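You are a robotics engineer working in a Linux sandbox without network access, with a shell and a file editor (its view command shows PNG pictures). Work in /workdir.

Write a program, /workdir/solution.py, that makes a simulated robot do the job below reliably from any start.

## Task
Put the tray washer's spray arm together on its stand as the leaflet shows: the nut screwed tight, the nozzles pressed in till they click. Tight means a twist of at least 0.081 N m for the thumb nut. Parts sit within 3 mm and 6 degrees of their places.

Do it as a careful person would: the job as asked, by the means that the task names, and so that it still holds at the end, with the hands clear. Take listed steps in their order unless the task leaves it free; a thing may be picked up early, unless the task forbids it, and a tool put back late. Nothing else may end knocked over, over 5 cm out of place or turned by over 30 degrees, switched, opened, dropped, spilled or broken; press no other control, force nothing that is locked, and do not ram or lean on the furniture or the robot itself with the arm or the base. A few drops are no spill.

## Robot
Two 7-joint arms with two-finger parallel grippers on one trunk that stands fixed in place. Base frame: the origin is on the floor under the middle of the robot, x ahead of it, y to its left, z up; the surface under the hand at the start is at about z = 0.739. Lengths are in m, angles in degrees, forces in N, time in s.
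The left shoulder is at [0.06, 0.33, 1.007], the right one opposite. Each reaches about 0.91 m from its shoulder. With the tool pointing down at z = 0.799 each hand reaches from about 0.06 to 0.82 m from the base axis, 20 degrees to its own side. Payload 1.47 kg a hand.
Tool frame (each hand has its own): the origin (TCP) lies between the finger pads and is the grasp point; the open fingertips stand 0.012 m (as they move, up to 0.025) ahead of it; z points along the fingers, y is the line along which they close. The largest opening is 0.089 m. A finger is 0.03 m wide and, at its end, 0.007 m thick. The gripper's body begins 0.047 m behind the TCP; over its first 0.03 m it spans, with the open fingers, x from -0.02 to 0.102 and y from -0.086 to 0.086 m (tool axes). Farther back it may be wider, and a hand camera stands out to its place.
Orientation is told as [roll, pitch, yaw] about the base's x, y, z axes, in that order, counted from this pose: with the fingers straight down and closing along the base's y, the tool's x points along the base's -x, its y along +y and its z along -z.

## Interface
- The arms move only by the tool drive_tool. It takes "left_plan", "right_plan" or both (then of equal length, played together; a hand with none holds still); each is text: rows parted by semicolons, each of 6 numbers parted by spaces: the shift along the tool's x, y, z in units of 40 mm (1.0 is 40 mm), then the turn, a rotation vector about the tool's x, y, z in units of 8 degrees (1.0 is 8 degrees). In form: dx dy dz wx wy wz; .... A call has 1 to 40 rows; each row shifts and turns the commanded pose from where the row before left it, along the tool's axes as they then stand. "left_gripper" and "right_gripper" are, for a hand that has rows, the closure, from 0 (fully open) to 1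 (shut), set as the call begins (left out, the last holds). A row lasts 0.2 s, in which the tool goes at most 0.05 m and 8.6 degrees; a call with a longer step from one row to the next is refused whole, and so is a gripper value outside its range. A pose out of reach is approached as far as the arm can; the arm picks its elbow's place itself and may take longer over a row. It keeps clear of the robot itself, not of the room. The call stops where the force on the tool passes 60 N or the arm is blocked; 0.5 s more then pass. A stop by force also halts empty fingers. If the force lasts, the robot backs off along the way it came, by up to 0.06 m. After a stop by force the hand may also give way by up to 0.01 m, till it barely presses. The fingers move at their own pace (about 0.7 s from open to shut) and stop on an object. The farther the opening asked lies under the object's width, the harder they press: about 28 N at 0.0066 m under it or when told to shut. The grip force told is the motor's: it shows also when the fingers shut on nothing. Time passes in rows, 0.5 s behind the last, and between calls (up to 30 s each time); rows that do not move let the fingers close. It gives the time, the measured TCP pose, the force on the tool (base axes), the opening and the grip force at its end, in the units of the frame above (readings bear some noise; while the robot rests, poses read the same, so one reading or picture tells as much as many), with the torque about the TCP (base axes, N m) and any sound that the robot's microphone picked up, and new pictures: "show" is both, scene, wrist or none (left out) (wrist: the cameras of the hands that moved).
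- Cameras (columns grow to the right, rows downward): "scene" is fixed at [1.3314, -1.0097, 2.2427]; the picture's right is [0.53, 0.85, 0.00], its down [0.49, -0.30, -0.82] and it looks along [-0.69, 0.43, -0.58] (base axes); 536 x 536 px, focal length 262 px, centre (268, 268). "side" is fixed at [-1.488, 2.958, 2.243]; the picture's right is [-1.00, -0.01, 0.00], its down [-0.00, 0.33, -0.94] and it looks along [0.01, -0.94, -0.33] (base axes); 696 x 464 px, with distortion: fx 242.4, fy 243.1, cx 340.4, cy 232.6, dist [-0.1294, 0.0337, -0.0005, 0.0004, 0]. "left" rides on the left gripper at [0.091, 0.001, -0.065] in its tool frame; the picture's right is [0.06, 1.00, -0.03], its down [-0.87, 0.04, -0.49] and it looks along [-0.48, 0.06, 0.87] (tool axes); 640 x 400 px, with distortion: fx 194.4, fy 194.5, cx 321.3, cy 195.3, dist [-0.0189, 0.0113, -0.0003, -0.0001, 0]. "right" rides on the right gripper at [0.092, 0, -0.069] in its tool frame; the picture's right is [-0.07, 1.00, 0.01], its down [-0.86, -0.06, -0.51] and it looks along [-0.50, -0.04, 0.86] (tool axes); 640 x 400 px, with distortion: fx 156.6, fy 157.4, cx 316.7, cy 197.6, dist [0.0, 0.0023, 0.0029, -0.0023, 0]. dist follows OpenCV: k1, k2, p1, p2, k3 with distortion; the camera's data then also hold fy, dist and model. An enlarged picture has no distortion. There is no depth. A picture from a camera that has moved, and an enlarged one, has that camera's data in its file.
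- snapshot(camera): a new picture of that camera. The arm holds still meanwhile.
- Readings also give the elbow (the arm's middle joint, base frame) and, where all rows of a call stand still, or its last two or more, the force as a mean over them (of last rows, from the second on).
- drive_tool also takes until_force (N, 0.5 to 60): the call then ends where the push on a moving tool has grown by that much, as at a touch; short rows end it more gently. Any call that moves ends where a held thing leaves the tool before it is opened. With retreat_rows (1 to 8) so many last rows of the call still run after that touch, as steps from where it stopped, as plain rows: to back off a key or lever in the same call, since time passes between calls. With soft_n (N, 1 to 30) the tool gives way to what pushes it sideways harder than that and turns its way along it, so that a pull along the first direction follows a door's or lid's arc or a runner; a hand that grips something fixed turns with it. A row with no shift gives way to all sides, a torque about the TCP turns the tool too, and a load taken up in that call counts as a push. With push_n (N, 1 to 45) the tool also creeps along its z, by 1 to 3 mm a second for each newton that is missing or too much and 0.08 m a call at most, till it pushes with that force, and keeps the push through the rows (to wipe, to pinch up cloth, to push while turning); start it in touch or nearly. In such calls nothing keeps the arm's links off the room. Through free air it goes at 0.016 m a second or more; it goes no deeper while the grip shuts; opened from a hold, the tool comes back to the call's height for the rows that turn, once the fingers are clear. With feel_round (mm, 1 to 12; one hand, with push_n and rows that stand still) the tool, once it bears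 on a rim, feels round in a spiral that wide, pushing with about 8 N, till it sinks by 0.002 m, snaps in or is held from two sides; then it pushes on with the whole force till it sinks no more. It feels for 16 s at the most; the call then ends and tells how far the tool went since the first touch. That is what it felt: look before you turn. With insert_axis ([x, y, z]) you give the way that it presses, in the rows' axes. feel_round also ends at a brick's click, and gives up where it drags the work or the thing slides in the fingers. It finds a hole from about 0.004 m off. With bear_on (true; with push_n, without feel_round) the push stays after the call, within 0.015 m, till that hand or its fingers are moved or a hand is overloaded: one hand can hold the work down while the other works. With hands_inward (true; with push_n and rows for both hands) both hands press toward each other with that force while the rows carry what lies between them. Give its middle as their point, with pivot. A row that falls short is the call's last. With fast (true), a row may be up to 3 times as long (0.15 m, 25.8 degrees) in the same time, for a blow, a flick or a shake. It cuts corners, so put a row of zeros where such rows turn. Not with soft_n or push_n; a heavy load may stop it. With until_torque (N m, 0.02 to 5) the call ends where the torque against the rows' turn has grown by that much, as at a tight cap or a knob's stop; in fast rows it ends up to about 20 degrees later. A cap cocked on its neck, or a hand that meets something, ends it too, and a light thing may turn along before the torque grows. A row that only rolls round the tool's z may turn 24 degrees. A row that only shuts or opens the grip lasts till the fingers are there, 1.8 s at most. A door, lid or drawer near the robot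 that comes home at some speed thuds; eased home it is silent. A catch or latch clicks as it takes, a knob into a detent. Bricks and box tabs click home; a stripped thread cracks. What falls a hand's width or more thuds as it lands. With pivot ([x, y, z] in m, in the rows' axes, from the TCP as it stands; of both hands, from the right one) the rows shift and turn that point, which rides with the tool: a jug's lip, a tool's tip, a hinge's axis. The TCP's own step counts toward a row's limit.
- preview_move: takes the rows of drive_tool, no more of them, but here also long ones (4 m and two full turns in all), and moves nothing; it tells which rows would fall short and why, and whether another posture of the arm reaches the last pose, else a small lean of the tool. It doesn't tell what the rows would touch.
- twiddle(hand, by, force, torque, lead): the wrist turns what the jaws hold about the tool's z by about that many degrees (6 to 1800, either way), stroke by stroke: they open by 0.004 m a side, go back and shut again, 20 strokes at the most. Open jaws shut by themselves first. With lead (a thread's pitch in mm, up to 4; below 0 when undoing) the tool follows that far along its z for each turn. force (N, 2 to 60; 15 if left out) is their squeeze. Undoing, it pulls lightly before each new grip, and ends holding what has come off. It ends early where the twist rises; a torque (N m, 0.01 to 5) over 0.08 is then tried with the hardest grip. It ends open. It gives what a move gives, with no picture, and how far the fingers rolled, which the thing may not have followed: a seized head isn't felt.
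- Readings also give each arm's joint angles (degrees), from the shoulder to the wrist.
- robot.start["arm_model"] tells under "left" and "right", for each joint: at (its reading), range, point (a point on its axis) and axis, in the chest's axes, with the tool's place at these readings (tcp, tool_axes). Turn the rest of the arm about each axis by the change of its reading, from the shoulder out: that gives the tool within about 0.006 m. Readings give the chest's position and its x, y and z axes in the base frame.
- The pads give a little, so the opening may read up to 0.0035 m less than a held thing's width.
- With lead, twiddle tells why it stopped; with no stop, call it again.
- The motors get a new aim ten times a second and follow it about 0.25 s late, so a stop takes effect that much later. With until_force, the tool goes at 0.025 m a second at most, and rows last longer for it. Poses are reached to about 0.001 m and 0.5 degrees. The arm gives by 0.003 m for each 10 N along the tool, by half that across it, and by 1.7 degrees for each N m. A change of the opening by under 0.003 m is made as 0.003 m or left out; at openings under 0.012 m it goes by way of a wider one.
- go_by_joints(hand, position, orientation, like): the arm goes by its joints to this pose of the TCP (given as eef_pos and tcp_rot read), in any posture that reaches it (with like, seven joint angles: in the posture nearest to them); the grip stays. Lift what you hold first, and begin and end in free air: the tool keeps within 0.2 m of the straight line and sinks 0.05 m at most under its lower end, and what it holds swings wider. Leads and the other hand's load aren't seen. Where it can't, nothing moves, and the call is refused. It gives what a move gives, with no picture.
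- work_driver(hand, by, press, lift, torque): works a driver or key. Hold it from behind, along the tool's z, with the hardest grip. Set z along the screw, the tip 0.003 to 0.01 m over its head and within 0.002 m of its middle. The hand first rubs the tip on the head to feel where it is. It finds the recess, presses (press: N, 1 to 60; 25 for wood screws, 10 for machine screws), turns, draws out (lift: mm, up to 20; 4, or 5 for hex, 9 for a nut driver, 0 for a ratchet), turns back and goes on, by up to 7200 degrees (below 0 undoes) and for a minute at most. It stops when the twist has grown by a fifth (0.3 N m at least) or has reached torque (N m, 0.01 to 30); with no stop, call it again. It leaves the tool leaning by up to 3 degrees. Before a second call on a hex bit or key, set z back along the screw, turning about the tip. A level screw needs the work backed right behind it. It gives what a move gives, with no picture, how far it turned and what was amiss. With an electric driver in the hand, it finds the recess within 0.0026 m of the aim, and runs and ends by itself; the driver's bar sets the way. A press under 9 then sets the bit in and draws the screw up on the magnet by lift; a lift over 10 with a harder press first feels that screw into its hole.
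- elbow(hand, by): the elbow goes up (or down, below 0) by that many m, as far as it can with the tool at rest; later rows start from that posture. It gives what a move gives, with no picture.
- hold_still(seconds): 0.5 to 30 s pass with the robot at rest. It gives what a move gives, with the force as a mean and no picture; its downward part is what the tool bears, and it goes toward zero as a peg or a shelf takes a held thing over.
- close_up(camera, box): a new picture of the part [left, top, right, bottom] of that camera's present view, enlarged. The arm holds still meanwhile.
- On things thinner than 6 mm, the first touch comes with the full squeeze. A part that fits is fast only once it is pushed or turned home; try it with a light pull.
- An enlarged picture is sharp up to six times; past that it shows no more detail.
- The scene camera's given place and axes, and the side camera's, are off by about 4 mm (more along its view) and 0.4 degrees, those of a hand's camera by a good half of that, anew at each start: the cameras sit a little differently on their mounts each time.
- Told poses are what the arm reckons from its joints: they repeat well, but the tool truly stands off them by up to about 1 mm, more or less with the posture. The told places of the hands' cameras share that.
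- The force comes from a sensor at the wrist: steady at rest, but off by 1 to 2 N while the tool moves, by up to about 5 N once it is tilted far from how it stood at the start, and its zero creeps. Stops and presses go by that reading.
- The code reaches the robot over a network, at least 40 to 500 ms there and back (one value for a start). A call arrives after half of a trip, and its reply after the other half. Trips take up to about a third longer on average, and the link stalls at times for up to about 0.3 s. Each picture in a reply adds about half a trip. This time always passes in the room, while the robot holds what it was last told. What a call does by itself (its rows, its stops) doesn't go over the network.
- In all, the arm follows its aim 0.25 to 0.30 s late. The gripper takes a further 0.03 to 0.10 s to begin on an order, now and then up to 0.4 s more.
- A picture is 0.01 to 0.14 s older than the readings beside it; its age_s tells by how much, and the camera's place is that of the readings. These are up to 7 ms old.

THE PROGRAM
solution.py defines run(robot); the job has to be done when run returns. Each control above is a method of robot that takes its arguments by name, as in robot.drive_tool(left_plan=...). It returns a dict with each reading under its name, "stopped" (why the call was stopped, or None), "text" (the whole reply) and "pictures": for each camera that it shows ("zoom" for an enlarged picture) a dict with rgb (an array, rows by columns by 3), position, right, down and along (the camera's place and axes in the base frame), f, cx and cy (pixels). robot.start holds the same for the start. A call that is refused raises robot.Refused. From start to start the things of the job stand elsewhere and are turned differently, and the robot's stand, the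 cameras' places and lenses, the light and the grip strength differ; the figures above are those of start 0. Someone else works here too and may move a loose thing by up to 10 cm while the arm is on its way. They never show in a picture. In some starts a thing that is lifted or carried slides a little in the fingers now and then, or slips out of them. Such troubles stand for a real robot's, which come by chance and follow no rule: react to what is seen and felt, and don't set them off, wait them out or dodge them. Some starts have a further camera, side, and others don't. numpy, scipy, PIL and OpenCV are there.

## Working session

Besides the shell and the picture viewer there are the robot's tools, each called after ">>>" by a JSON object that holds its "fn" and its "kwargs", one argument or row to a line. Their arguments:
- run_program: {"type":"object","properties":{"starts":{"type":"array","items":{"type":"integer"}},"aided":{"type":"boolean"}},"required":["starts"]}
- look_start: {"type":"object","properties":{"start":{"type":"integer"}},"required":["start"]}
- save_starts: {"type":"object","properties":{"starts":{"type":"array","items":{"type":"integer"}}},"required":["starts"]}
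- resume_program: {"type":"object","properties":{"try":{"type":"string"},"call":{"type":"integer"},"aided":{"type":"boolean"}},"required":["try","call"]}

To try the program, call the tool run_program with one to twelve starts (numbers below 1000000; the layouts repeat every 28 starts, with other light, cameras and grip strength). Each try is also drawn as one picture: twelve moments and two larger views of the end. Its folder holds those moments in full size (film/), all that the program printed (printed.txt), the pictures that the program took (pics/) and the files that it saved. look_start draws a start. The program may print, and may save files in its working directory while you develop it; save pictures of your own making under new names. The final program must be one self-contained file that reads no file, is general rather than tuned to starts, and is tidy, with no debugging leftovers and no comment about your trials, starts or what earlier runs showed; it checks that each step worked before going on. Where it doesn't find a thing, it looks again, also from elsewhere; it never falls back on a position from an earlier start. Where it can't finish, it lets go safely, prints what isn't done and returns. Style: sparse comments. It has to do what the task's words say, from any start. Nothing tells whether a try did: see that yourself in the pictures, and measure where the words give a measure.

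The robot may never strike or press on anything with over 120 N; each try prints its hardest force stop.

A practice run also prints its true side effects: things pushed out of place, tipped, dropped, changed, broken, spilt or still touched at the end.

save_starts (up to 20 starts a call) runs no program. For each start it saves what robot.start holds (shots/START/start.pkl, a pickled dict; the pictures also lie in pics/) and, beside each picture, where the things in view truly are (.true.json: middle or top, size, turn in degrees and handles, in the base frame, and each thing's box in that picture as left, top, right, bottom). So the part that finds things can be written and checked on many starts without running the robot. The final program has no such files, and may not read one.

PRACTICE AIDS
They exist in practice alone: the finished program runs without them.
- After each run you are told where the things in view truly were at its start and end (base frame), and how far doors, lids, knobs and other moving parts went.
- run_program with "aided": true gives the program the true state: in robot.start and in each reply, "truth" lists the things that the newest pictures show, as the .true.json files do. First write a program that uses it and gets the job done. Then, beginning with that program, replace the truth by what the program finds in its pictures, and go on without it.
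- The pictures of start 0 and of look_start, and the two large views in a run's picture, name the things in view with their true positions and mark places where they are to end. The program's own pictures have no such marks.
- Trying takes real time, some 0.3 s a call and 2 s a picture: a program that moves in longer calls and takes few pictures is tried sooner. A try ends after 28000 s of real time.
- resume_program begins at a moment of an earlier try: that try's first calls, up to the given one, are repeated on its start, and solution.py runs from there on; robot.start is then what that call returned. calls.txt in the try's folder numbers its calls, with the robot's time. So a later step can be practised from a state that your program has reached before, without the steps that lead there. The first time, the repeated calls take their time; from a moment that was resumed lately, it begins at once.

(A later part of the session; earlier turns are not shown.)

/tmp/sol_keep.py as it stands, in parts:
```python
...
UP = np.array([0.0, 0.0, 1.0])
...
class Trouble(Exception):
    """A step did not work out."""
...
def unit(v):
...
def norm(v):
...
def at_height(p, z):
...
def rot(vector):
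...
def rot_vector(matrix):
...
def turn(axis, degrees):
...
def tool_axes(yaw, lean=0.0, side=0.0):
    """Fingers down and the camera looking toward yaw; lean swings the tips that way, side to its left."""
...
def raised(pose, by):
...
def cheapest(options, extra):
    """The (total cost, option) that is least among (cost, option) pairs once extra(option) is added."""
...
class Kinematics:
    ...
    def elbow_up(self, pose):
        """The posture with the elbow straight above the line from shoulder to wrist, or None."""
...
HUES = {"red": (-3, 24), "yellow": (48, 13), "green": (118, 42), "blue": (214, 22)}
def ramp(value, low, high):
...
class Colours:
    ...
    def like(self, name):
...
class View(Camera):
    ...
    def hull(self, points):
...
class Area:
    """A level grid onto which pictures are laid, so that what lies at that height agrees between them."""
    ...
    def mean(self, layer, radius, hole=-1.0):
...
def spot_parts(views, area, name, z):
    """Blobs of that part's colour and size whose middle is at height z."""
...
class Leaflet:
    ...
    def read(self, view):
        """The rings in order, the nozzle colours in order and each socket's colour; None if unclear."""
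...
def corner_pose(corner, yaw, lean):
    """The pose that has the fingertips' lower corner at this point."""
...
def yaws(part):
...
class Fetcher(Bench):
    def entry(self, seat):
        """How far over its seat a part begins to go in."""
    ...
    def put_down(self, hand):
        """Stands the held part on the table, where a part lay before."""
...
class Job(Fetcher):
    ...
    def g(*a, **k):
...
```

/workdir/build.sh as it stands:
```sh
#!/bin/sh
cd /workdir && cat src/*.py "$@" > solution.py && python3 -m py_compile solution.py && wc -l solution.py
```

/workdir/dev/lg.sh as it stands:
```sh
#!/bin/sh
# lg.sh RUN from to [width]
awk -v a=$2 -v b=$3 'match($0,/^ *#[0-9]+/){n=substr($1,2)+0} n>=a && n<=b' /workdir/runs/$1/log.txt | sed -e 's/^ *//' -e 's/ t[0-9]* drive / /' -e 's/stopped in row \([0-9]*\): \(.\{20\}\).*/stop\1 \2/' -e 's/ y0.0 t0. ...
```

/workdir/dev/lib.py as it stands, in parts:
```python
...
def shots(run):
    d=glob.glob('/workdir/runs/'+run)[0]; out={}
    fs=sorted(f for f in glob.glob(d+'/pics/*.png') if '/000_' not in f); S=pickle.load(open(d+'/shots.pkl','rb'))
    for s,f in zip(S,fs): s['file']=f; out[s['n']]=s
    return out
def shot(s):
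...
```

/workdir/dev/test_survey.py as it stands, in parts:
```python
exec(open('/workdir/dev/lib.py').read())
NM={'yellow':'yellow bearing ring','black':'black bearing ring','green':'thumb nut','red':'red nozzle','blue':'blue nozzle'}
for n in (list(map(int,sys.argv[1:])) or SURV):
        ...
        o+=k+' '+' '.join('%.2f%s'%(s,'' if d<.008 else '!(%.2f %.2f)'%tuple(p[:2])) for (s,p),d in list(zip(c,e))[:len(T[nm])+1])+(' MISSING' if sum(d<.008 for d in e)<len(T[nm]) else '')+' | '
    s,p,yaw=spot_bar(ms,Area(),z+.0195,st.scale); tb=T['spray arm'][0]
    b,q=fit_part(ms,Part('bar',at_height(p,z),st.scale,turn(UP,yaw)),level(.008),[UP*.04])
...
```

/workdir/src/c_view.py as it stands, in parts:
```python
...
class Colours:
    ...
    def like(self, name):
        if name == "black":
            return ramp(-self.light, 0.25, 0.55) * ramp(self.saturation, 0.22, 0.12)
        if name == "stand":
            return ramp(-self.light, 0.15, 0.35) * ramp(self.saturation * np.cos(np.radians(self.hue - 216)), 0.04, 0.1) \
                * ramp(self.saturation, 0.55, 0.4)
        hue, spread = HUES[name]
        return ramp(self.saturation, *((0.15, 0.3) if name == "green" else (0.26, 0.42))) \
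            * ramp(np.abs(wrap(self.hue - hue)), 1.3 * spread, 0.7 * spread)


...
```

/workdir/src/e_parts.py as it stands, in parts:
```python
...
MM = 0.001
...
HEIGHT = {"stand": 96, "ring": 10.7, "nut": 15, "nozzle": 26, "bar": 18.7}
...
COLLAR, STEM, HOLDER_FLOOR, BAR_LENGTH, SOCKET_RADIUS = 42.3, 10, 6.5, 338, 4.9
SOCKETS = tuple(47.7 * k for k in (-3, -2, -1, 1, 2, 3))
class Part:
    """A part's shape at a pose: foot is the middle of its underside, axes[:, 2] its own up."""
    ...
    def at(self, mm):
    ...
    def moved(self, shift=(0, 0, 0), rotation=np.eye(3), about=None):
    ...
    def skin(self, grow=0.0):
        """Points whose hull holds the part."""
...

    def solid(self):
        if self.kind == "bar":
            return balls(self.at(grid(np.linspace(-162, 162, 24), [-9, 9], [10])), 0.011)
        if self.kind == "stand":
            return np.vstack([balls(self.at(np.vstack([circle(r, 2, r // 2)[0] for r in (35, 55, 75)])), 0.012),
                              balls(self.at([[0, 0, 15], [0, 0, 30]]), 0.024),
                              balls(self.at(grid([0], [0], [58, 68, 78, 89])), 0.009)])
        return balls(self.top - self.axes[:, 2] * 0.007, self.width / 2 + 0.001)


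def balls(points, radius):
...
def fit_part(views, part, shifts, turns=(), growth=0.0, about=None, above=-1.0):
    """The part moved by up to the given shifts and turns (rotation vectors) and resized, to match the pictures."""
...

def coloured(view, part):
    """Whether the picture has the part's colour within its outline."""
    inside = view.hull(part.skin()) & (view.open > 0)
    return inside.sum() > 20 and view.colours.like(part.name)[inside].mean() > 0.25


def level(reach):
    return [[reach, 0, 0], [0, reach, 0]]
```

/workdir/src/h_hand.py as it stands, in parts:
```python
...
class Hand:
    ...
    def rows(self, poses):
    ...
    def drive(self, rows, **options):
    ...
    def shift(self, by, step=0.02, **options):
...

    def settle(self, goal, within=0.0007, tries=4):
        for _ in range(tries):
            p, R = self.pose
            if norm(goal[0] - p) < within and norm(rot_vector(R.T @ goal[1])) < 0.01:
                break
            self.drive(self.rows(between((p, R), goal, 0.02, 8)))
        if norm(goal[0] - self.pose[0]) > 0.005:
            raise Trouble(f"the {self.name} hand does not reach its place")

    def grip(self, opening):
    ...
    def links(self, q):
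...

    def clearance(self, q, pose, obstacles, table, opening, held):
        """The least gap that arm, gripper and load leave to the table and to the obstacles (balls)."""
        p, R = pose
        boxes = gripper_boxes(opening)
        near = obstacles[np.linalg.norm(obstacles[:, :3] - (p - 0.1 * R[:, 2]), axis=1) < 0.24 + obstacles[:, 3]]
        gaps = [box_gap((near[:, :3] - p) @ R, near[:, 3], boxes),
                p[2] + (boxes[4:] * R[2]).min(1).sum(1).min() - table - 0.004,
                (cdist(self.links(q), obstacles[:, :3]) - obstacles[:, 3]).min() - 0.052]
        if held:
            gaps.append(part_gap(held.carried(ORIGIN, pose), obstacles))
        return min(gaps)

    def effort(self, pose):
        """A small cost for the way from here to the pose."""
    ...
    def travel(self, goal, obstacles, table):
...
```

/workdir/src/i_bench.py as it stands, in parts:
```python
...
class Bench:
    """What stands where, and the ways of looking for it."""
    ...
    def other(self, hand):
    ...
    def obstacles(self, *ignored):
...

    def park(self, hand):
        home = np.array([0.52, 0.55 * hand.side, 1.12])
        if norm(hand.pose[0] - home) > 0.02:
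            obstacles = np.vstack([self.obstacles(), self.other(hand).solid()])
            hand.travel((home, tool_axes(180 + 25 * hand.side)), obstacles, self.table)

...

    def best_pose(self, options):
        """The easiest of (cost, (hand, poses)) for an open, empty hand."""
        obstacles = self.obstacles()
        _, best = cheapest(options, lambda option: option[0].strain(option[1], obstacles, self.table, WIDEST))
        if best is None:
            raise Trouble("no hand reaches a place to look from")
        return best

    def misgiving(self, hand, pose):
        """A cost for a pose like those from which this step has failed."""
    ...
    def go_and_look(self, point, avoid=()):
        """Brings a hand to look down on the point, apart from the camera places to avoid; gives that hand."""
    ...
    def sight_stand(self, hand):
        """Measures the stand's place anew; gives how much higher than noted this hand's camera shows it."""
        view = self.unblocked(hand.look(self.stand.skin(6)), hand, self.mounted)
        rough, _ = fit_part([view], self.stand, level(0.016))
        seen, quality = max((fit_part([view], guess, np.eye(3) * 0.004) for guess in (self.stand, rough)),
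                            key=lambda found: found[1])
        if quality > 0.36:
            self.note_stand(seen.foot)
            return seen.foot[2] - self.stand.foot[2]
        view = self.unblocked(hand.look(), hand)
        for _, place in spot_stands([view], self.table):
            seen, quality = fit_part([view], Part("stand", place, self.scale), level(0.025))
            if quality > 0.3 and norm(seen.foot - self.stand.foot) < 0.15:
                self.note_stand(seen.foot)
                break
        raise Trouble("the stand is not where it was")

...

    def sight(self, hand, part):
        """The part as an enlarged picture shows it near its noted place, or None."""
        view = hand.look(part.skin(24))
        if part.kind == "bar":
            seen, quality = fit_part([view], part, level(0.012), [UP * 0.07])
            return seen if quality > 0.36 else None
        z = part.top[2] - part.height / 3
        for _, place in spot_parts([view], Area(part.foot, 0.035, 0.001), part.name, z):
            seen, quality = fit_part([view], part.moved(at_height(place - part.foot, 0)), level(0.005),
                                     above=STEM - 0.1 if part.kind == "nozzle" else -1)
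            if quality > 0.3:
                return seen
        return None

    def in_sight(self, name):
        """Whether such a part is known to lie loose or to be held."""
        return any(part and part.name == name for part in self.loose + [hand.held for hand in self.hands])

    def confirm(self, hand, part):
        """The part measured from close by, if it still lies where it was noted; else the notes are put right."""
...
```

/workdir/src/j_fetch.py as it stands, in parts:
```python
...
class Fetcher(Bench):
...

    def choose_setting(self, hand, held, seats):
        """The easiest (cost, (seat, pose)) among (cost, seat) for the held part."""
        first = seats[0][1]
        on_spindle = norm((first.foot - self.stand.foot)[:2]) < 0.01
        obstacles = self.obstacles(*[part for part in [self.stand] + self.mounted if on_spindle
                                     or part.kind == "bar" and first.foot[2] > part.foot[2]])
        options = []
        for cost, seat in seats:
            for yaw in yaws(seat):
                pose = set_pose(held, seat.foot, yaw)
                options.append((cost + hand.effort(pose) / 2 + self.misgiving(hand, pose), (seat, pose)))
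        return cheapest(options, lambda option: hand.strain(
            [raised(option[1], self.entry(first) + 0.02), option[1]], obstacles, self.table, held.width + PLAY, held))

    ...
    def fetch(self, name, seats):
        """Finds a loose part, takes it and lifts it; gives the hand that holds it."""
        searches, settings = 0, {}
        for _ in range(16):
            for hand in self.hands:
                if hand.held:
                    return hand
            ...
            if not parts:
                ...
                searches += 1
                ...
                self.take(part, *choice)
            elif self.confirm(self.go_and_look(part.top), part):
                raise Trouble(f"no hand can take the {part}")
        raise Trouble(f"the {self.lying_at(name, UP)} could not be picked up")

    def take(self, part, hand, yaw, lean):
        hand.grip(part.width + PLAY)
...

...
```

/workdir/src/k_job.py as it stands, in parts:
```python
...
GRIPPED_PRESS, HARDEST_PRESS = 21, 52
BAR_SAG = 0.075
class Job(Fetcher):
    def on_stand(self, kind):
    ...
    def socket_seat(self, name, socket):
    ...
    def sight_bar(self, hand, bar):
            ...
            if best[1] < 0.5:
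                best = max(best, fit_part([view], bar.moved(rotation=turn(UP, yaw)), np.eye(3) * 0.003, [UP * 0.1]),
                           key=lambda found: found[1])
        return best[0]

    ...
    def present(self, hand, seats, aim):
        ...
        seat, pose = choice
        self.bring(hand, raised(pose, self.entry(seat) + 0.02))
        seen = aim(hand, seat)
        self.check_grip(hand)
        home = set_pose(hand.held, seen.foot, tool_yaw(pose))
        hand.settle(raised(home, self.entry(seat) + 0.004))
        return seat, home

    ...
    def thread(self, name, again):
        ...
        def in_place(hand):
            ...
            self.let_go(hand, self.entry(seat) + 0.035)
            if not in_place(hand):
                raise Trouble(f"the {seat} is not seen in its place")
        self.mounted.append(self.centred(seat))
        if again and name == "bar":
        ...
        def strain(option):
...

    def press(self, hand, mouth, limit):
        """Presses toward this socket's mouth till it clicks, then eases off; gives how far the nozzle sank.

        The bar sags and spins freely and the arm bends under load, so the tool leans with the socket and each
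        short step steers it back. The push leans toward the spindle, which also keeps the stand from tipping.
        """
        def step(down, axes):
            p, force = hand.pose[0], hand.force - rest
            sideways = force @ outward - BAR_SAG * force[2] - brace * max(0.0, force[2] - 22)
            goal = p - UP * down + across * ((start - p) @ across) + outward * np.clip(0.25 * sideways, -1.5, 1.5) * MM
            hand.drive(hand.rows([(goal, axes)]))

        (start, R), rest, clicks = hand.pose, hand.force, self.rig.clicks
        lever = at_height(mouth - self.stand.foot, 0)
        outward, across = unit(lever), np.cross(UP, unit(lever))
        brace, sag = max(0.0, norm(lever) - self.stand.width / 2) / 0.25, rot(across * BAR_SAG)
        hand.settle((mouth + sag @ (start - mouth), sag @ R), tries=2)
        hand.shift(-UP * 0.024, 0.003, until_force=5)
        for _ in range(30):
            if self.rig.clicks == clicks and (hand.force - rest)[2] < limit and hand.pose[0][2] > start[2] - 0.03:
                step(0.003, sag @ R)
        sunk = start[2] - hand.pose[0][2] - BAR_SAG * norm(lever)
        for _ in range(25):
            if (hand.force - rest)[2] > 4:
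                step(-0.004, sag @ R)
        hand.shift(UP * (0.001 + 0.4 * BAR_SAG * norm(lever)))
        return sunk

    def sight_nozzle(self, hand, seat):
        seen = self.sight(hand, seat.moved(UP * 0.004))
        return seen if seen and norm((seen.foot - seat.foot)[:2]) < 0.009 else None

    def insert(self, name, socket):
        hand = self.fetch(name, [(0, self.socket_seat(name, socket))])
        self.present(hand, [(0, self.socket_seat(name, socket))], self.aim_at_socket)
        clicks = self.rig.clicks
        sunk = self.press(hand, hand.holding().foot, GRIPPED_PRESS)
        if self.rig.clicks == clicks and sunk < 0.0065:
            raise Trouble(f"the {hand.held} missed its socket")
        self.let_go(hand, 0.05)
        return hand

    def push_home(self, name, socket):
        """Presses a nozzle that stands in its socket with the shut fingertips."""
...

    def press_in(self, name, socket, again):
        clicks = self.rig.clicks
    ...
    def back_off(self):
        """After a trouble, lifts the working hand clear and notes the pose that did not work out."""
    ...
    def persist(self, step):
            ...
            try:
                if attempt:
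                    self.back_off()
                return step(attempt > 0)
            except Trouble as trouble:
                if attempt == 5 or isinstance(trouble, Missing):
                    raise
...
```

```bash
cd /workdir && dev/lg.sh 027_start34 454 467 110; dev/lg.sh 027_start34 520 545 110;  python3 dev/pz.py 023_start34 026_start34 023_start39 | cut -c1-250
```

```text
#454 r until_force=5 p[617.5 -205.4 854.5] r[0 0 -56] F[0.1 0 1.8] w0.0 T-0.02 stop8 the force on the too
#455 r  p[618.7 -205.1 853.5] r[0 -0 -56] F[-0.5 -0.4 5.2] w0.0 T0.02 
#456 r  p[618.6 -204.7 853] r[-0 -0 -56] F[0.6 -0.8 8.3] w0.0 T-0.03 
#457 r  p[619.2 -204.8 852.1] r[0 0 -56] F[-0.4 -0.1 11.7] w0.0 T0.02 
#458 r  p[618.9 -204.9 851.6] r[0 0 -56] F[-0.3 -0.8 14.5] w0.0 T0.0 
#459 r  p[618.7 -204.6 851.4] r[0 -0 -56] F[-0.1 -0.7 17] w0.0 T-0.01 
#460 r  p[618.9 -204.8 850.9] r[-0 0 -56] F[-0.4 0.4 21.1] w0.0 T-0.03 
#461 r  p[618.6 -204.2 850.3] r[0 -0 -56] F[0 0.1 23.3] w0.0 T-0.02 
#462 r  p[618.3 -203.7 849.6] r[-0 -0 -56] F[0.4 -1.2 25.9] w0.0 T-0.03 
#463 r  p[618.4 -204.1 849.1] r[0 0 -56] F[0.3 -1.2 29.7] w0.0 T-0.02 
#464 r  p[618 -204.2 848.7] r[0 0 -56] F[0.8 -3 32.4] w0.0 T-0.05 
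#465 r  p[618.3 -204.1 848.3] r[0 -0 -56] F[-0.2 -4.1 36.5] w0.0 T0.03 
#466 r  p[618.3 -204.1 848.1] r[0 0 -56] F[1.2 -4.3 39.2] w0.0 T-0.01 
#467 r  p[617.7 -204.9 844.4] r[0 0 -56] F[1.3 -6.5 39.1] w0.0 T0.0 heard: snap
#520 l  p[525.9 67.9 852.8] r[-0 1 108] F[-0.3 1.8 14.8] w0.0 T0.03 
#521 l  p[526.2 67.8 852] r[-0 0 108] F[-1 3.3 18.8] w0.0 T0.0 
#522 l  p[525.7 67.5 851.6] r[0 0 108] F[-0.5 2.6 21.2] w0.0 T0.02 
#523 l  p[525.6 67.3 850.6] r[-0 0 108] F[-0.8 4 25.6] w0.0 T0.0 
#524 l  p[526.1 67.4 850.1] r[0 0 108] F[-1.4 5 28.4] w0.0 T0.03 
#525 l  p[525.7 67.1 849.8] r[-0 0 108] F[-0.9 4.8 31] w0.0 T0.04 
#526 l  p[526.4 67.1 849.1] r[-0 0 108] F[-1.8 7.1 35.6] w0.0 T0.02 
#527 l  p[526.4 67.4 848] r[-0 0 108] F[-2 8.2 38.6] w0.0 T0.03 
#528 l  p[526.1 67.4 847.6] r[-0 0 108] F[-2.6 10.1 42.1] w0.0 T0.03 
#529 l  p[525.7 67 847.3] r[0 0 108] F[-3.3 11.3 46.6] w0.0 T-0.02 
#530 l  p[525.8 67.2 846.8] r[-0 0 108] F[-4 12.3 49.9] w0.0 T0.0 
#531 l  p[526.1 67.8 846.4] r[0 0 108] F[-6.1 15.7 55.1] w0.0 T-0.06 
#532 l  p[525.2 67.1 846.8] r[0 0 108] F[-2.2 12.3 48.5] w0.0 T0.11 
#533 l  p[524 66.4 847.1] r[0 0 108] F[-2.1 11.7 43.6] w0.0 T0.12 
#534 l  p[522.1 65.7 844.3] r[0 0 107] F[-2.9 8.7 33.8] w0.0 T0.03 heard: snap
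#535 l  p[522.5 65.8 845.1] r[0 0 108] F[-3.1 5.3 28.7] w0.0 T-0.07 
#536 l  p[523.4 66.1 845.6] r[0 0 108] F[-3.2 4.1 24.2] w0.0 T-0.07 
#537 l  p[524.3 66.7 846.2] r[0 0 108] F[-2.1 2.1 18.5] w0.0 T-0.07 
#538 l  p[524.8 67 846.9] r[-0 0 108] F[-0.6 0.5 13.4] w0.0 T-0.02 
#539 l  p[524.4 66.9 848] r[0 0 108] F[-0.1 -1 8.9] w0.0 T-0.03 
#540 l  p[524.4 67 848.8] r[0 0 108] F[-0.1 -1 5] w0.0 T-0.01 
#541 l  p[524.4 69 850.2] r[-0 0 108] F[-0.1 -0.7 0.6] w0.0 T0.01 
#542 l  p[524.2 69.7 855.1] r[-0 0 108] F[-0.2 0.1 -0.5] w0.0 T0.01 
= press 0.01 
#543 l  p[523.8 69.4 895.1] r[-0 0 108] F[-0.2 0.2 -0.7] w0.0 T0.01 
#544 l gripper=0.663 p[524.2 69 895.3] r[-0 0 108] F[-0.1 0.2 -0.8] w30.0 T0.01 
= push_home left 
> find_bar left
> sight_bar left <bar [571.8 -69.8 807.7] y107.6 t0.0 err[-0.2 -0.8 0.7] tt0>
#545 close_up l
fit <bar [570.2 -68.7 807.6] y108.9 t0.0 err[-1.8 0.3 0.6] tt0> q0.81 
= sight_bar <bar [570.2 -68.7 807.6] y108.9 t0.0 err[-1.8 0.3 0.6] tt0> 
= find_bar left 
> tighten False
> plan_strokes <green [571.8 -69.8 835.8] y-1.1 t0.0 err[-1.2 -0.8 -0.2] tt0>
= plan_strokes (left, 0, 112, 220) 
start34  blue -47.7  from(664,175) #175 z860.4 r[0 -0 110] w18.0 8.0:1 8.0:3 8.2:4 8.4:4 8.9:7 9.4:8 9.8:9 11.6:8 11.6:10 11.7:12 12.0:13 12.0:14 12.2:15 12.5:18 12.7:18 12.8:19 12.9:21 13.2:23 13.4:24 13.6:25 13.8:27 18.3:22*
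start34  blue 47.7  from(660,75) #230 z859.0 r[0 -0 110] w18.4 9.1:-0 9.5:1 10.0:3 10.2:5 10.7:6 11.0:8 11.3:9 11.7:11 11.8:12 12.1:13 12.7:15 13.0:17 15.0:15 15.3:17 16.7:17*
start34  blue -95.4  from(608,79) #272 z860.8 r[-0 0 -70] w18.0 11.2:2 11.5:4 11.5:5 11.7:6 12.6:8 12.9:9 13.0:10 13.8:11 14.0:12 15.7:13 15.8:14 16.1:17 16.1:18 16.3:19 16.6:21 17.0:22 17.2:24 17.5:25 17.7:27 18.3:29 21.0:27 21.8:28 22.6:28 24.6:27 
start34  blue -95.4 #326 z853.9 r[-0 3 108] w17.6 10.7:2 11.0:3 11.8:5 12.0:6 12.4:7 12.6:9 13.3:11 13.9:12 14.0:13 15.5:13 15.5:15 15.7:17 15.8:18 16.5:20 17.0:21 17.1:23 17.2:24 17.4:27 17.5:28 17.5:30 17.6:33 17.8:35 17.9:37 18.0:39 18.0:41 18.1:4
start34  blue -95.4 #380 z852.5 r[0 3 149] w17.6 9.6:2 10.0:4 10.4:5 10.8:6 10.9:8 11.8:9 12.2:10 12.6:12 12.7:13 14.2:14 14.4:16 14.7:16 15.1:18 15.3:21 15.4:23 15.5:23 15.6:26 15.6:28 15.7:30 15.8:31 16.0:33 16.1:35 16.1:36 16.2:39 16.5:40 16.6:43 
start34  blue -95.4 #432 z854.1 r[-0 3 -110] w17.6 11.0:2 11.4:3 11.5:5 11.9:6 12.6:7 13.1:8 13.7:9 14.0:11 14.3:12 16.0:13 16.3:14 16.7:16 16.9:17 17.1:19 17.2:20 17.6:22 18.1:24 18.4:25 18.7:26 19.1:29 19.2:31 19.2:32 19.3:33 19.2:36 19.3:38 19.4:4
start34  blue -95.4 #484 z852.4 r[0 3 67] w17.6 10.0:2 10.5:4 10.8:5 11.5:7 11.8:8 12.0:10 12.5:10 12.9:12 14.5:12 15.4:14 15.5:15 15.6:18 15.8:19 15.8:20 15.8:23 15.9:24 15.9:26 16.0:28 16.2:29 16.3:33 16.4:34 16.4:35 16.6:37 16.5:39 16.6:40 16.7:43
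start34  blue -95.4 #534 z853.4 r[0 3 108] w17.6 11.2:2 11.4:4 11.7:5 12.3:7 12.8:8 12.9:9 13.6:11 14.0:13 15.6:12 15.7:14 16.1:16 16.2:17 16.4:18 16.6:21 16.7:22 16.7:24 16.8:25 16.8:27 17.3:30 17.3:30 17.5:34 17.6:35 17.7:36 17.8:39 17.7:41 17.7:42
start34  blue -47.7  from(664,176) #269 z850.7 r[-0 -0 107] w18.0 0.2:2 0.6:4 0.9:7 1.1:8 3.6:8 3.8:10 4.1:12 4.2:13 4.5:16 4.7:18 4.9:20 5.2:20 5.4:23
start34  blue -47.7  from(664,176) #301 z860.6 r[0 0 107] w0.0 0.5:3 0.6:5 0.7:8 0.8:10 0.9:11 0.9:13 1.0:15 1.1:17 1.2:19 1.5:21 1.9:23 2.1:26 2.3:26 6.0:24*
start34  blue 47.7  from(660,75) #346 z851.0 r[0 0 108] w18.4 0.5:2 1.4:4 1.9:6 3.4:6 3.7:8 4.0:10 4.5:12 5.0:14 5.6:16 5.8:17 7.1:17 9.2:18*
start34  blue -95.4  from(607,78) #388 z849.1 r[0 0 -72] w18.0 0.3:3 1.3:6 1.8:8 2.3:10 2.6:11 4.4:11 4.7:14 5.1:16 5.3:18 5.8:20 6.1:21 6.3:24
start34  blue -95.4  from(607,78) #417 z858.0 r[0 0 -72] w0.0 0.4:4 0.5:6 0.7:8 0.8:10 1.0:12 1.2:14 1.5:17 2.0:19 2.1:20 2.4:23 2.8:25 3.1:27 3.3:29 3.6:31 4.6:32 4.8:36 8.4:35*
start34  blue 95.4  from(662,125) #463 z846.1 r[0 -0 108] w18.4 0.5:2 1.2:4 2.0:6 2.4:8 3.0:10 3.2:12 4.0:14 4.3:16 4.9:18 5.3:20 7.4:19 8.5:20*
start34  red -143  from(609,129) #502 z846.4 r[0 10 -72] w18.0 0.5:4 1.0:6 1.9:7 2.8:9 4.2:10 4.7:11 5.3:13 5.7:15 6.4:17 6.9:19 7.2:21 7.6:23
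start34  red -143 from(611,179) #553 z844.3 r[-0 10 123] w18.0 0.4:7 0.7:10 1.2:12 1.4:13 1.5:16 1.9:19 2.2:20 2.4:22 2.7:25 3.0:28 3.1:28 3.4:31 3.5:33 3.7:36 3.9:37 4.8:40 5.1:41 6.2:43 7.7:43 9.3:43 11.9:43 15.3:41
start39  blue -47.7  from(693,195) #144 z862.6 r[0 -0 -114] w17.1 8.9:1 9.4:2 9.8:5 10.2:6 10.4:7 10.6:8 10.9:9 11.3:11 11.7:12 11.9:13 12.0:14 12.1:15 12.8:17 13.0:18 15.3:17 15.9:18*
start39  blue 47.7  from(707,240) #189 z862.5 r[0 0 -114] w17.1 9.0:2 9.2:3 9.4:5 9.8:6 10.0:7 10.2:7 10.7:10 11.1:11 11.5:12 11.7:14 12.2:14 12.5:16 12.6:17 12.8:18 13.2:20 16.4:17*
start39  blue -95.4  from(743,180) #235 z862.1 r[-0 0 -128] w17.5 11.2:1 11.6:3 12.0:4 12.3:5 13.0:6 14.1:7 14.2:8 14.4:8 15.0:11 15.3:12 15.5:13 15.8:14 16.2:15 16.6:17 16.8:18 17.1:19 19.2:18 19.8:19 20.7:20*
start39  blue 95.4  from(729,133) #286 z861.2 r[0 -0 -113] w17.5 11.4:2 11.6:2 12.1:5 12.3:6 13.2:7 13.4:8 13.7:9 14.1:10 14.4:11 14.8:13 15.3:14 15.4:15 15.8:16 16.1:17 18.0:16 19.8:18*
start39  red -143  from(680,149) #332 z864.5 r[-0 -12 -99] w17.1 15.2:2 15.9:3 16.4:5 16.7:6 16.9:7 17.0:8 17.3:9 17.6:10 17.9:12 18.2:12 18.8:13 19.3:14 19.6:14 20.0:17 20.4:17 20.9:18 21.2:19 23.7:18*
start39  red 143  from(756,226) #380 z862.5 r[-0 0 -112] w17.5 15.7:2 15.6:2 16.6:4 16.8:5 17.2:7 17.5:8 17.9:9 18.3:10 18.7:11 19.1:13 19.5:13 19.8:14 20.7:16 20.8:17 21.0:18 22.7:18 24.5:18*
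```

```bash
cd /workdir
python3 - <<'EOF'
import re
for run in ('027_start34','027_start0','027_start44'):
    t=open(f'/workdir/runs/{run}/log.txt').read()
    for blk in t.split('> press_in')[1:]:
        parts=blk.split('> press ')
        for pre,b in zip(parts,parts[1:]):
            z0=float(re.findall(r'p\[\S+ \S+ (\S+)\]',pre)[-1])
            b2=b.split('= press')[0]; zs=[float(x) for x in re.findall(r'p\[\S+ \S+ (\S+)\]',b2)]
            print(run[4:],blk.split('\n')[0][:-5],b.split('\n')[0][-3:],'touch %.1f low %.1f'%(z0-zs[0],z0-min(zs)),'snap' in b2)
EOF
grep -n '!!\|left the\|slid' runs/027_start3/log.txt | cut -c1-200; cat runs/027_start3/printed.txt | cut -c1-300 | tail -5
```

```text
start34  blue -47.7   21 touch 7.2 low 16.9 True
start34  blue 47.7   21 touch 9.3 low 17.2 True
start34  blue -95.4   21 touch 10.9 low 17.3 False
start34  blue -95.4   52 touch 10.3 low 18.6 True
start34  blue 95.4   21 touch 11.1 low 17.1 False
start34  blue 95.4   52 touch 11.6 low 19.3 True
start34  red -143   21 touch 14.6 low 21.6 False
start34  red -143   52 touch 14.5 low 24.6 True
start34  red 143   21 touch 13.8 low 20.8 False
start34  red 143   52 touch 12.7 low 23.8 True
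start0  blue -47.7   21 touch 7.0 low 13.5 False
start0  blue -47.7  21 touch 11.5 low 17.2 True
start0  blue 47.7   21 touch 8.5 low 17.6 True
start0  blue -95.4   21 touch 13.0 low 20.2 True
start0  blue 95.4   21 touch 14.3 low 20.4 True
start44  blue -47.7   21 touch 7.3 low 17.1 False
start44  blue -47.7   52 touch 5.0 low 8.7 False
start44  blue -47.7  52 touch 6.3 low 9.4 False
start44  blue -47.7  52 touch 5.0 low 8.5 False
start44  blue -47.7  52 touch 4.9 low 8.0 False
start44  blue -47.7  52 touch 7.3 low 10.2 False
start44  blue -47.7  52 touch 6.4 low 10.0 False
116:    #65 t89 drive l  p[481.5 133.8 823.2] r[0 20 -89] F[0.4 -0.2 0.4] w0.0 T-0.01 stopped in row 7: the held thing left the tool; the commanded pose is now the measured one
117:   !! close_on Trouble('the bar has left the fingers')
179:   !! close_on Trouble('the fingers missed the bar')
255:!! thread Trouble('the bar does not go down the spindle')
307:!! thread Trouble('the bar does not go down the spindle')
357:!! thread Trouble('the bar does not go down the spindle')
410:!! thread Trouble('the bar does not go down the spindle')
#143 the bar does not go down the spindle
#175 the bar does not go down the spindle
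#205 the bar does not go down the spindle
#238 the bar does not go down the spindle
Stopped: the bar does not go down the spindle. Not done: putting on the bar, putting on the yellow ring, putting on the green nut, screwing the nut tight, pressing in a blue nozzle, pressing in a blue nozzle, pressing in a blue nozzle, pressing in a blue nozzle, pressing in a red nozzle, pressing in
```

```bash
cd /workdir && python3 - <<'EOF'
import re
def sub(f,a,b):
    s=open(f).read(); assert s.count(a)==1,(f,a,s.count(a)); open(f,'w').write(s.replace(a,b))
def between(f,a,b,new):
    s=open(f).read(); i=s.index(a); j=s.index(b,i); open(f,'w').write(s[:i]+new+s[j:])
open('dev/ed.py','w').write('''def sub(f,a,b):
    f=_p(f); s=open(f).read(); assert s.count(a)==1,(f,a,s.count(a)); open(f,'w').write(s.replace(a,b))
def between(f,a,b,new):
    f=_p(f); s=open(f).read(); i=s.index(a); j=s.index(b,i+1) if b else len(s); open(f,'w').write(s[:i]+new+s[j:])
def _p(f):
    import glob
    return glob.glob('/workdir/src/'+f+'_*.py')[0] if len(f)==1 else f
''')
exec(open('dev/ed.py').read())
between('k','    def press(self','    def sight_nozzle','''    def press(self, hand, mouth, limit):
        """Presses toward this socket's mouth till it clicks, then eases off; gives how far the nozzle sank.

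        The bar sags and spins freely and the arm bends under load, so each short step steers the tool back.
        An arm that is bent as far as it will bear goes on by brief, growing pushes.
        """
        def push():
            return (hand.force - rest)[2]

        def step(down):
            p, sideways = hand.pose[0], (hand.force - rest) @ outward - BAR_SAG * push()
            goal = p - UP * down + across * ((start - p) @ across) + outward * np.clip(0.25 * sideways, -1.5, 1.5) * MM
            hand.drive(hand.rows([(goal, R)]))
            return np.r_[goal - hand.pose[0], rot_vector(R @ hand.pose[1].T)]

        def sunk():
            return start[2] - hand.pose[0][2] - BAR_SAG * norm(lever)

        def resists():
            return self.rig.clicks == clicks and sunk() < 0.0145

        (start, R), rest, clicks = hand.pose, hand.force, self.rig.clicks
        lever = at_height(mouth - self.stand.foot, 0)
        outward, across, bend = unit(lever), np.cross(UP, unit(lever)), np.zeros(6)
        hand.shift(-UP * (0.012 + BAR_SAG * norm(lever)), 0.003, until_force=5)
        while resists() and push() < limit and norm(bend[:3]) < 0.022:
            bend += step(0.003)
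        if norm(bend[:3]) >= 0.022:
            give = bend / max(push() - 2, 10)
            for force in np.linspace(push(), limit, 1 + round(max(0, limit - push()) / 11))[1:]:
                if resists():
                    hand.jab(give * min(force - push(), 0.048 / norm(give[:3])))
        depth = sunk()
        for _ in range(20):
            if push() > 4:
                step(-0.004)
        hand.shift(UP * (0.001 + 0.4 * BAR_SAG * norm(lever)))
        return depth

''')
sub('h','''    def settle(self''','''    def jab(self, move):
        """Aims off by this shift and turn for a moment, and back."""
        p, R = self.pose
        self.drive(self.rows([(p + move[:3], rot(move[3:]) @ R)] * 3 + [(p, R)]))

    def settle(self''')
between('h','    def solid(self)','    def clearance','''    def solid(self, pose=None):
        """Balls that hold the arm as it is, or as it would be at this pose."""
        (p, R), q = pose or self.pose, self.arm.elbow_up(pose) if pose else self.joints
        return np.vstack([balls(self.links(q), 0.07),
                          balls(p + np.array([[0, 0, -0.02], [0.04, 0, -0.08], [0, 0, -0.17]]) @ R.T, 0.09)])

''')
between('k','    def push_home','    def press_in','''    def plan_touch(self, hand, point, directions, obstacles):
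        """The easiest (cost, pose) that has the shut fingertips at this point."""
        poses = [(lean, corner_pose(point, yaw, lean)) for yaw in directions for lean in (0, -10, -20, -30, -40)]
        return cheapest([(hand.effort(pose) / 2 - lean / 7 + self.misgiving(hand, pose), pose) for lean, pose in poses],
                        lambda pose: hand.strain([pose, raised(pose, 0.04)], obstacles, self.table, 0))

    def plan_push(self, seat, socket):
        """The hand and pose that press a nozzle, and a pose over the bar's far half at which the other hand keeps
        the stand from tipping, if that is needed and can be done."""
        bar, plans = self.on_stand("bar"), []
        for hand in self.hands:
            cost, pose = self.plan_touch(hand, seat.top, yaws(seat), self.obstacles(self.stand, *self.mounted))
            extra, stop = 0, None
            if pose and abs(socket) == SOCKETS[-1]:
                point = bar.at([-np.sign(socket) * np.mean(SOCKETS[-2:]), 0, HEIGHT["bar"] + 4])
                extra, stop = self.plan_touch(self.other(hand), point, yaws(bar) + 90,
                                              np.vstack([self.obstacles(self.stand, bar), hand.solid(pose)]))
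            plans.append((cost + min(extra / 3, 6), (hand, pose, stop)))
        return min(plans, key=lambda plan: plan[0])[1]

    def push_home(self, name, socket):
        """Presses a nozzle that stands in its socket with the shut fingertips."""
        seat = self.socket_seat(name, socket)
        hand, pose, stop = self.plan_push(seat, socket)
        if pose is None:
            raise Trouble(f"no hand can press the {seat}")
        hand.grip(0.03)
        self.bring(hand, raised(pose, 0.04))
        seen = self.sight_nozzle(hand, seat)
        if not seen:
            raise Trouble(f"the {seat} does not stand in its socket")
        hand.grip(0)
        helper = self.other(hand)
        if stop:
            helper.grip(0)
            self.travel(helper, raised(stop, 0.04))
            helper.settle(raised(stop, 0.025), 0.001)
            helper.shift(stop[0] - helper.pose[0], 0.004, until_force=4)
        hand.settle((pose[0] + at_height(seen.foot - seat.foot, 0.013), pose[1]), 0.001)
        self.press(hand, seen.top, HARDEST_PRESS)
        for used in [hand, helper] if stop else [hand]:
            used.shift(UP * 0.04)
            used.grip(0.03)
        return hand

''')
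between('i','    def park(self','    def best_pose','''    def travel(self, hand, pose):
        hand.travel(pose, np.vstack([self.obstacles(), self.other(hand).solid()]), self.table)

    def park(self, hand):
        home = np.array([0.52, 0.55 * hand.side, 1.12])
        if norm(hand.pose[0] - home) > 0.02:
            self.travel(hand, (home, tool_axes(180 + 25 * hand.side)))

    def bring(self, hand, pose):
        self.last_goal = (hand, pose)
        self.park(self.other(hand))
        self.travel(hand, pose)

''')
EOF
dev/lg.sh 027_start27 30 120 150 | grep -v '^#[0-9]* [lr] \|go_by' | head -70
```

```text
#31 close_up r
#33 close_up r
fit <stand [687.6 -6.7 795.9] err[0.6 -1.7 -1.1] tt0> q0.58 
fit <stand [687.4 -6.8 795.5] err[0.4 -1.8 -1.5] tt0> q0.56 
fit <stand [687.7 -6.7 796] err[0.7 -1.7 -1] tt0> q0.59 
fit <stand [687.4 -6.8 795.5] err[0.4 -1.8 -1.5] tt0> q0.58 
> take_stock (10) . .
> read_leaflet 
#35 close_up r
= read_leaflet ((black, yellow), (blue, red), (red, blue, blue, blue, blue, red)) 
> thread black False
> fetch black ((0, <black [687.2 -6.9 794.5]>))
> take <black [791 298 751.4] err[-1 -1 -1.6] tt0> left 180 -10
> confirm left <black [791 298 751.4] err[-1 -1 -1.6] tt0>
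#39 close_up l
fit <black [802.2 293.8 751.4] err[10.2 -5.2 -1.6] tt0> q0.28 
> look_round left <black [791 298 751.4] err[-1 -1 -1.6] tt0>
#40 snapshot l
> take_stock (.) . (black)
> go_and_look [0.631 0.332 0.7568]
= go_and_look left 
> confirm left <black [631 332 751.4]>
#42 close_up l
fit <black [634 327.6 751.4]> q0.11 
fit <black [644.5 362.1 751.4]> q0.11 
fit <black [632.9 304.3 751.4]> q0.12 
fit <black [602.1 299.5 751.4]> q0.13 
> look_round left <black [631 332 751.4]>
#43 snapshot l
> take_stock (.) . (black)
> go_and_look [0.633 0.256 0.7568]
= go_and_look left 
> confirm left <black [633 256 751.4]>
#45 close_up l
fit <black [632.9 227.3 751.4]> q0.12 
fit <black [630.7 279.6 751.4]> q0.13 
fit <black [636.1 255 751.4]> q0.11 
> look_round left <black [633 256 751.4]>
#46 snapshot l
> take_stock (.) . (black)
> take <black [589 142 751.4]> left 45 -10
> confirm left <black [589 142 751.4]>
#49 close_up l
fit <black [601.2 140.1 751.4]> q0.19 
> look_round left <black [589 142 751.4]>
#50 snapshot l
> take_stock (.) . (black)
> take <black [605 140 751.4]> left 105 -10
> confirm left <black [605 140 751.4]>
#53 close_up l
fit <black [610.9 133.5 751.4]> q0.15 
> look_round left <black [605 140 751.4]>
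#54 snapshot l
> take_stock (.) . (black)
> take <black [615 338 751.4]> left 90 -10
> confirm left <black [615 338 751.4]>
#57 close_up l
fit <black [622.9 297.8 751.4]> q0.17 
fit <black [651.5 341.1 751.4]> q0.11 
> look_round left <black [615 338 751.4]>
#58 snapshot l
> take_stock (.) . (black)
> take <black [631 484 751.4]> left 75 -10
> confirm left <black [631 484 751.4]>
#61 close_up l
fit <black [635.7 451 751.4]> q0.13 
> look_round left <black [631 484 751.4]>
#62 snapshot l
> take_stock (.) . (black)
> search 0
```

```bash
cd /workdir && python3 - <<'EOF'
exec(open('dev/ed.py').read())
sub('c','ramp(self.saturation, 0.22, 0.12)','ramp(self.saturation, 0.34, 0.24)')
between('e','def coloured','def level','''def coloured(view, part):
    """Whether the picture has the part's colour within its outline; black is the lack of any."""
    inside = view.hull(part.skin()) & (view.open > 0)
    if inside.sum() < 20:
        return False
    shares = {name: view.colours.like(name)[inside].mean() for name in HUES}
    return shares[part.name] > 0.25 if part.name in shares else max(shares.values()) < 0.35


def best_fit(fits):
    return max(fits, key=lambda found: found[1], default=(None, 0.0))


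''')
between('i','    def sight(self','    def in_sight','''    def sight(self, hand, part):
        """The part as a picture shows it near its noted place, or None."""
        if part.kind == "bar":
            view = hand.look()
            seen, quality = best_fit(fit_part([view], part.moved(part.at([x, 0, 0]) - part.foot), level(0.012), [UP * 0.07])
                                     for x in (0,) + SOCKETS[1:-1])
            return seen if quality > 0.36 else None
        view = hand.look(part.skin(24))
        blobs = spot_parts([view], Area(part.foot, 0.035, 0.001), part.name, part.top[2] - part.height / 3)
        fits = [fit_part([view], part.moved(at_height(place - part.foot, 0)), level(0.007),
                         above=STEM - 0.1 if part.kind == "nozzle" else -1)
                for place in [part.foot] + [place for _, place in blobs[:3]]]
        seen, quality = best_fit(found for found in fits if coloured(view, found[0]))
        return seen if quality > 0.3 else None

''')
sub('i','''        seen, quality = max((fit_part([view], guess, np.eye(3) * 0.004) for guess in (self.stand, rough)),
                            key=lambda found: found[1])
''','''        seen, quality = best_fit(fit_part([view], guess, np.eye(3) * 0.004) for guess in (self.stand, rough))
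''')
sub('k','''                best = max(best, fit_part([view], bar.moved(rotation=turn(UP, yaw)), np.eye(3) * 0.003, [UP * 0.1]),
                           key=lambda found: found[1])
''','''                best = best_fit([best, fit_part([view], bar.moved(rotation=turn(UP, yaw)), np.eye(3) * 0.003, [UP * 0.1])])
''')
sub('k','''            if not in_place(hand):
                raise Trouble(f"the {seat} is not seen in its place")
''','''            if seat.kind == "nut" and not in_place(hand):
                raise Trouble("the nut is not seen on the spindle")
''')
sub('k','''        self.bring(hand, raised(pose, self.entry(seat) + 0.02))
        seen = aim(hand, seat)
''','''        self.bring(hand, self.over(seat, pose))
        seen = aim(hand, seat)
''')
sub('k','''        hand.settle(raised(home, self.entry(seat) + 0.004))
''','''        if norm((home[0] - hand.pose[0])[:2]) > 0.008:
            hand.shift(at_height(home[0] - hand.pose[0], 0))
        hand.settle(raised(home, self.entry(seat) + 0.004))
''')
sub('j','''    def choose_setting(''','''    def over(self, seat, pose):
        """The pose from which to look at a seat: a leaning hand stands aside, so that its load does not hide it."""
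        p, R = raised(pose, self.entry(seat) + 0.024)
        return p - at_height(R[:, 2], 0) * 0.04 * (R[2, 0] > 0), R

    def choose_setting(''')
sub('j','[raised(option[1], self.entry(first) + 0.02), option[1]]','[self.over(*option), option[1]]')
EOF
cat > dev/ts.py <<'EOF'
exec(open('/workdir/dev/lib.py').read())
from multiprocessing import Pool
NM = {'yellow': 'yellow bearing ring', 'black': 'black bearing ring', 'green': 'thumb nut', 'red': 'red nozzle', 'blue': 'blue nozzle', 'bar': 'spray arm'}
def go(run):
    S=shots(run); t=open(f'/workdir/runs/{run}/log.txt').read(); out=[]
    for m in re.finditer(r'> confirm \w+ <(\w+) \[(.*?)\] y(\S+).*\n *#(\d+)',t):
        s=S[int(m[4])]; v=shot(s); p=Part(m[1],[0,0,0],s['scale'],turn(UP,float(m[3]))); p=p.moved(np.array(m[2].split(),float)/1e3-p.middle)
        if p.kind=='nozzle' and int(m[4])%3: continue
        class H:
            def look(self,*a): return v
        qs=[]; g=globals(); bf=g['best_fit']
        def b(f):
            f=list(f); qs.extend(round(q,2) for _,q in f); return bf(f)
        g['best_fit']=b; seen=Bench.sight(None,H(),p); g['best_fit']=bf
        T=[x['centre'] for x in s['truth'].get(NM[m[1]],[])]
        d0=min([norm(p.middle-c) for c in T],default=9); d=min([norm((seen.middle-c)[:2]) for c in T],default=9) if seen else None
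        if m[1] in('bar','black') and (seen or d0<.03) or (d or 0)>.003 or (d is None and d0<.03): out.append(f"{m[1]}#{m[4]} {d0*1e3:.0f}->{d and round(d*1e3,1)} {qs}".replace(', ',' '))
    return run+' '+' | '.join(out)
runs=[d.split('/')[-2] for d in sorted(glob.glob('/workdir/runs/'+sys.argv[1]+'/shots.pkl'))]
for r in Pool(8).map(go,runs): print(r)
EOF
OMP_NUM_THREADS=1 python3 dev/ts.py '027*'; nproc; OMP_NUM_THREADS=1 python3 dev/test_survey.py 2>&1 | cut -c1-200 | tail -20
```

```text
027_start0 black#41 2->0.6 [0.63 0.63] | bar#67 1->0.7 [0.81 0.42 0.5 0.58 0.49]
027_start27 black#39 2->1.6 [0.61 0.61]
027_start3 black#39 3->1.0 [0.61 0.61] | bar#59 3->1.1 [0.75 0.46 0.57 0.57 0.51] | bar#93 3->1.2 [0.73 0.47 0.5 0.51 0.48] | bar#106 50->1.7 [0.48 0.47 0.77 0.46 0.38]
027_start34 bar#62 3->1.9 [0.76 0.37 0.46 0.51 0.47] | bar#71 4->1.8 [0.71 0.49 0.52 0.42 0.38] | bar#79 3->1.3 [0.69 0.25 0.48 0.63 0.0] | bar#87 2->1.2 [0.72 0.47 0.55 0.46 0.38] | black#109 2->1.9 [0.53 0.53]
027_start4 bar#64 2->0.6 [0.69 0.42 0.45 0.52 0.49] | bar#72 48->0.6 [0.45 0.27 0.39 0.75 0.5]
027_start44 bar#65 3->0.8 [0.83 0.49 0.54 0.51 0.39] | black#86 2->0.6 [0.52 0.52]
2
39 leaf [  0.501  -0.04  358.778   0.397] 0.59 ['ybbrrbbbbr'] stand [0.93, 0.37] 0.50 [-0.1  1.5  3.9] 0.968/0.976
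   yellow 0.84 0.40!(0.98 0.54) | black 0.89 0.51!(0.27 -0.59) | green 0.55 | red 0.78 0.74 0.23!(1.00 0.52) | blue 0.85 0.85 0.80 0.74 0.29!(0.48 0.39) |  bar 0.85 q0.61 e4 0.4 436 4s
42 leaf [ 0.482 -0.042  7.922  0.392] 0.50 ['ybbrrbbbbr'] stand [0.82] 0.44 [-3.1 -0.9  6.7] 1.020/1.029
   yellow 0.77 0.48!(0.85 0.55) | black 0.87 0.44!(0.83 -0.14) | green 0.38 | red 0.65 0.61 | blue 0.64 0.63 0.62 0.59 |  bar 0.58 q0.51 e8 -0.3 400 4s
44 leaf [  0.92    0.035 169.434   0.392] 0.63 [] stand [0.94, 0.39] 0.46 [-1.8 -0.5  0.1] 1.008/1.024
   yellow 0.95 0.30!(1.03 0.53) | black 0.94 0.42!(0.60 0.31) | green 0.58 | red 0.91 0.89 | blue 0.95 0.94 0.92 0.92 |  bar 0.93 q0.63 e2 0.1 692 4s
45 leaf [ 0.541 -0.02  -2.308  0.418] 0.54 ['ybbrrbbbbr'] stand [0.87] 0.48 [-2.1  1.1  2.8] 0.995/0.994
   yellow 0.77 0.29!(1.04 0.68) | black 0.86!(0.64 -0.33) 0.56!(0.77 -0.06) MISSING | green 0.50 | red 0.67 0.67 0.46!(0.93 0.64) | blue 0.78 0.75 0.74 0.71 |  bar 0.77 q0.50 e3 0.9 499 4s
46 leaf [0.407 0.015 3.262 0.391] 0.66 [] stand [0.96] 0.45 [-2.6 -0.7  2.1] 1.007/1.012
   yellow 0.81 0.34!(0.96 0.64) | black 0.94 0.55!(0.75 -0.24) | green 0.52 | red 0.79 0.77 0.33!(0.29 -0.49) | blue 0.81 0.80 0.80 0.80 |  bar 0.84 q0.49 e5 1.0 574 4s
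47 leaf [ 0.51  -0.01   2.87   0.438] 0.49 ['ybbrrbbbbr', 'ybbrrbbbbr'] stand [0.91] 0.39 [-1.5 -6.8  5.5] 0.980/0.988
   yellow 0.85 | black 0.84 0.52!(0.80 -0.20) | green 0.39 | red 0.71!(0.68 0.33) 0.68!(0.71 0.37) MISSING | blue 0.70!(0.75 0.33) 0.70!(0.71 0.30) 0.66!(0.75 0.26) 0.64!(0.78 0.30) MISSING |  bar 0.6
49 leaf [0.438 0.016 8.231 0.411] 0.65 ['ybbrrbbbbr'] stand [0.95] 0.52 [ 0.3 -1.4  0.9] 0.996/0.994
   yellow 0.88 0.30!(1.07 0.68) | black 0.95 0.58!(0.78 -0.21) | green 0.47 | red 0.78 0.75 | blue 0.83 0.82 0.77 0.72 |  bar 0.82 q0.51 e2 0.4 517 4s
50 leaf [  0.471   0.05  349.57    0.397] 0.66 [] stand [0.91] 0.51 [-0.2 -0.8 -1.7] 1.024/1.024
   yellow 0.89 0.39!(0.98 0.57) | black 0.96 0.55!(0.81 -0.06) | green 0.55 | red 0.93 0.92 | blue 0.89 0.87 0.86 0.86 |  bar 0.84 q0.60 e2 0.1 451 4s
52 leaf [  0.451  -0.031 357.203   0.41 ] 0.57 ['ybbrrbbbbr'] stand [0.95] 0.40 [ 0.8 -2.6 -0.3] 0.990/0.988
   yellow 0.82 0.32!(1.00 0.63) | black 0.93 0.54!(0.64 0.24) | green 0.49 | red 0.74 0.68 0.28!(0.33 -0.41) | blue 0.75 0.68 0.67 0.66 |  bar 0.66 q0.47 e7 0.7 495 4s
55 leaf [  0.845   0.047 169.346   0.447] 0.64 ['bybrrbbbbr'] stand [0.92] 0.46 [ 1.7  1.9 -2. ] 1.014/1.018
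   yellow 0.90 | black 0.83 0.43!(0.90 -0.04) | green 0.64 | red 0.83 0.81 | blue 0.87 0.83 0.81 0.81 |  bar 0.86 q0.53 e4 -0.1 1026 4s
```

```bash
cd /workdir && python3 - <<'EOF'
exec(open('dev/ed.py').read())
sub('j','''            elif self.confirm(self.go_and_look(part.top), part):
                raise Trouble(f"no hand can take the {part}")
''','''            elif self.really_there(part):
                raise Trouble(f"no hand can take the {part}")
''')
sub('j','''    def take(self''','''    def really_there(self, part):
        try:
            hand = self.go_and_look(part.top)
        except Trouble:
            self.mistaken.append(part)
            self.loose.remove(part)
            return False
        return bool(self.confirm(hand, part))

    def take(self''')
sub('k','''                if attempt:
                    self.back_off()
''','''                if attempt:
                    self.back_off()
                if attempt in (2, 4) and self.last_goal[0].held:
                    self.put_down(self.last_goal[0])
''')
EOF
./build.sh dev/trace.py
```

```text
1915 solution.py
```

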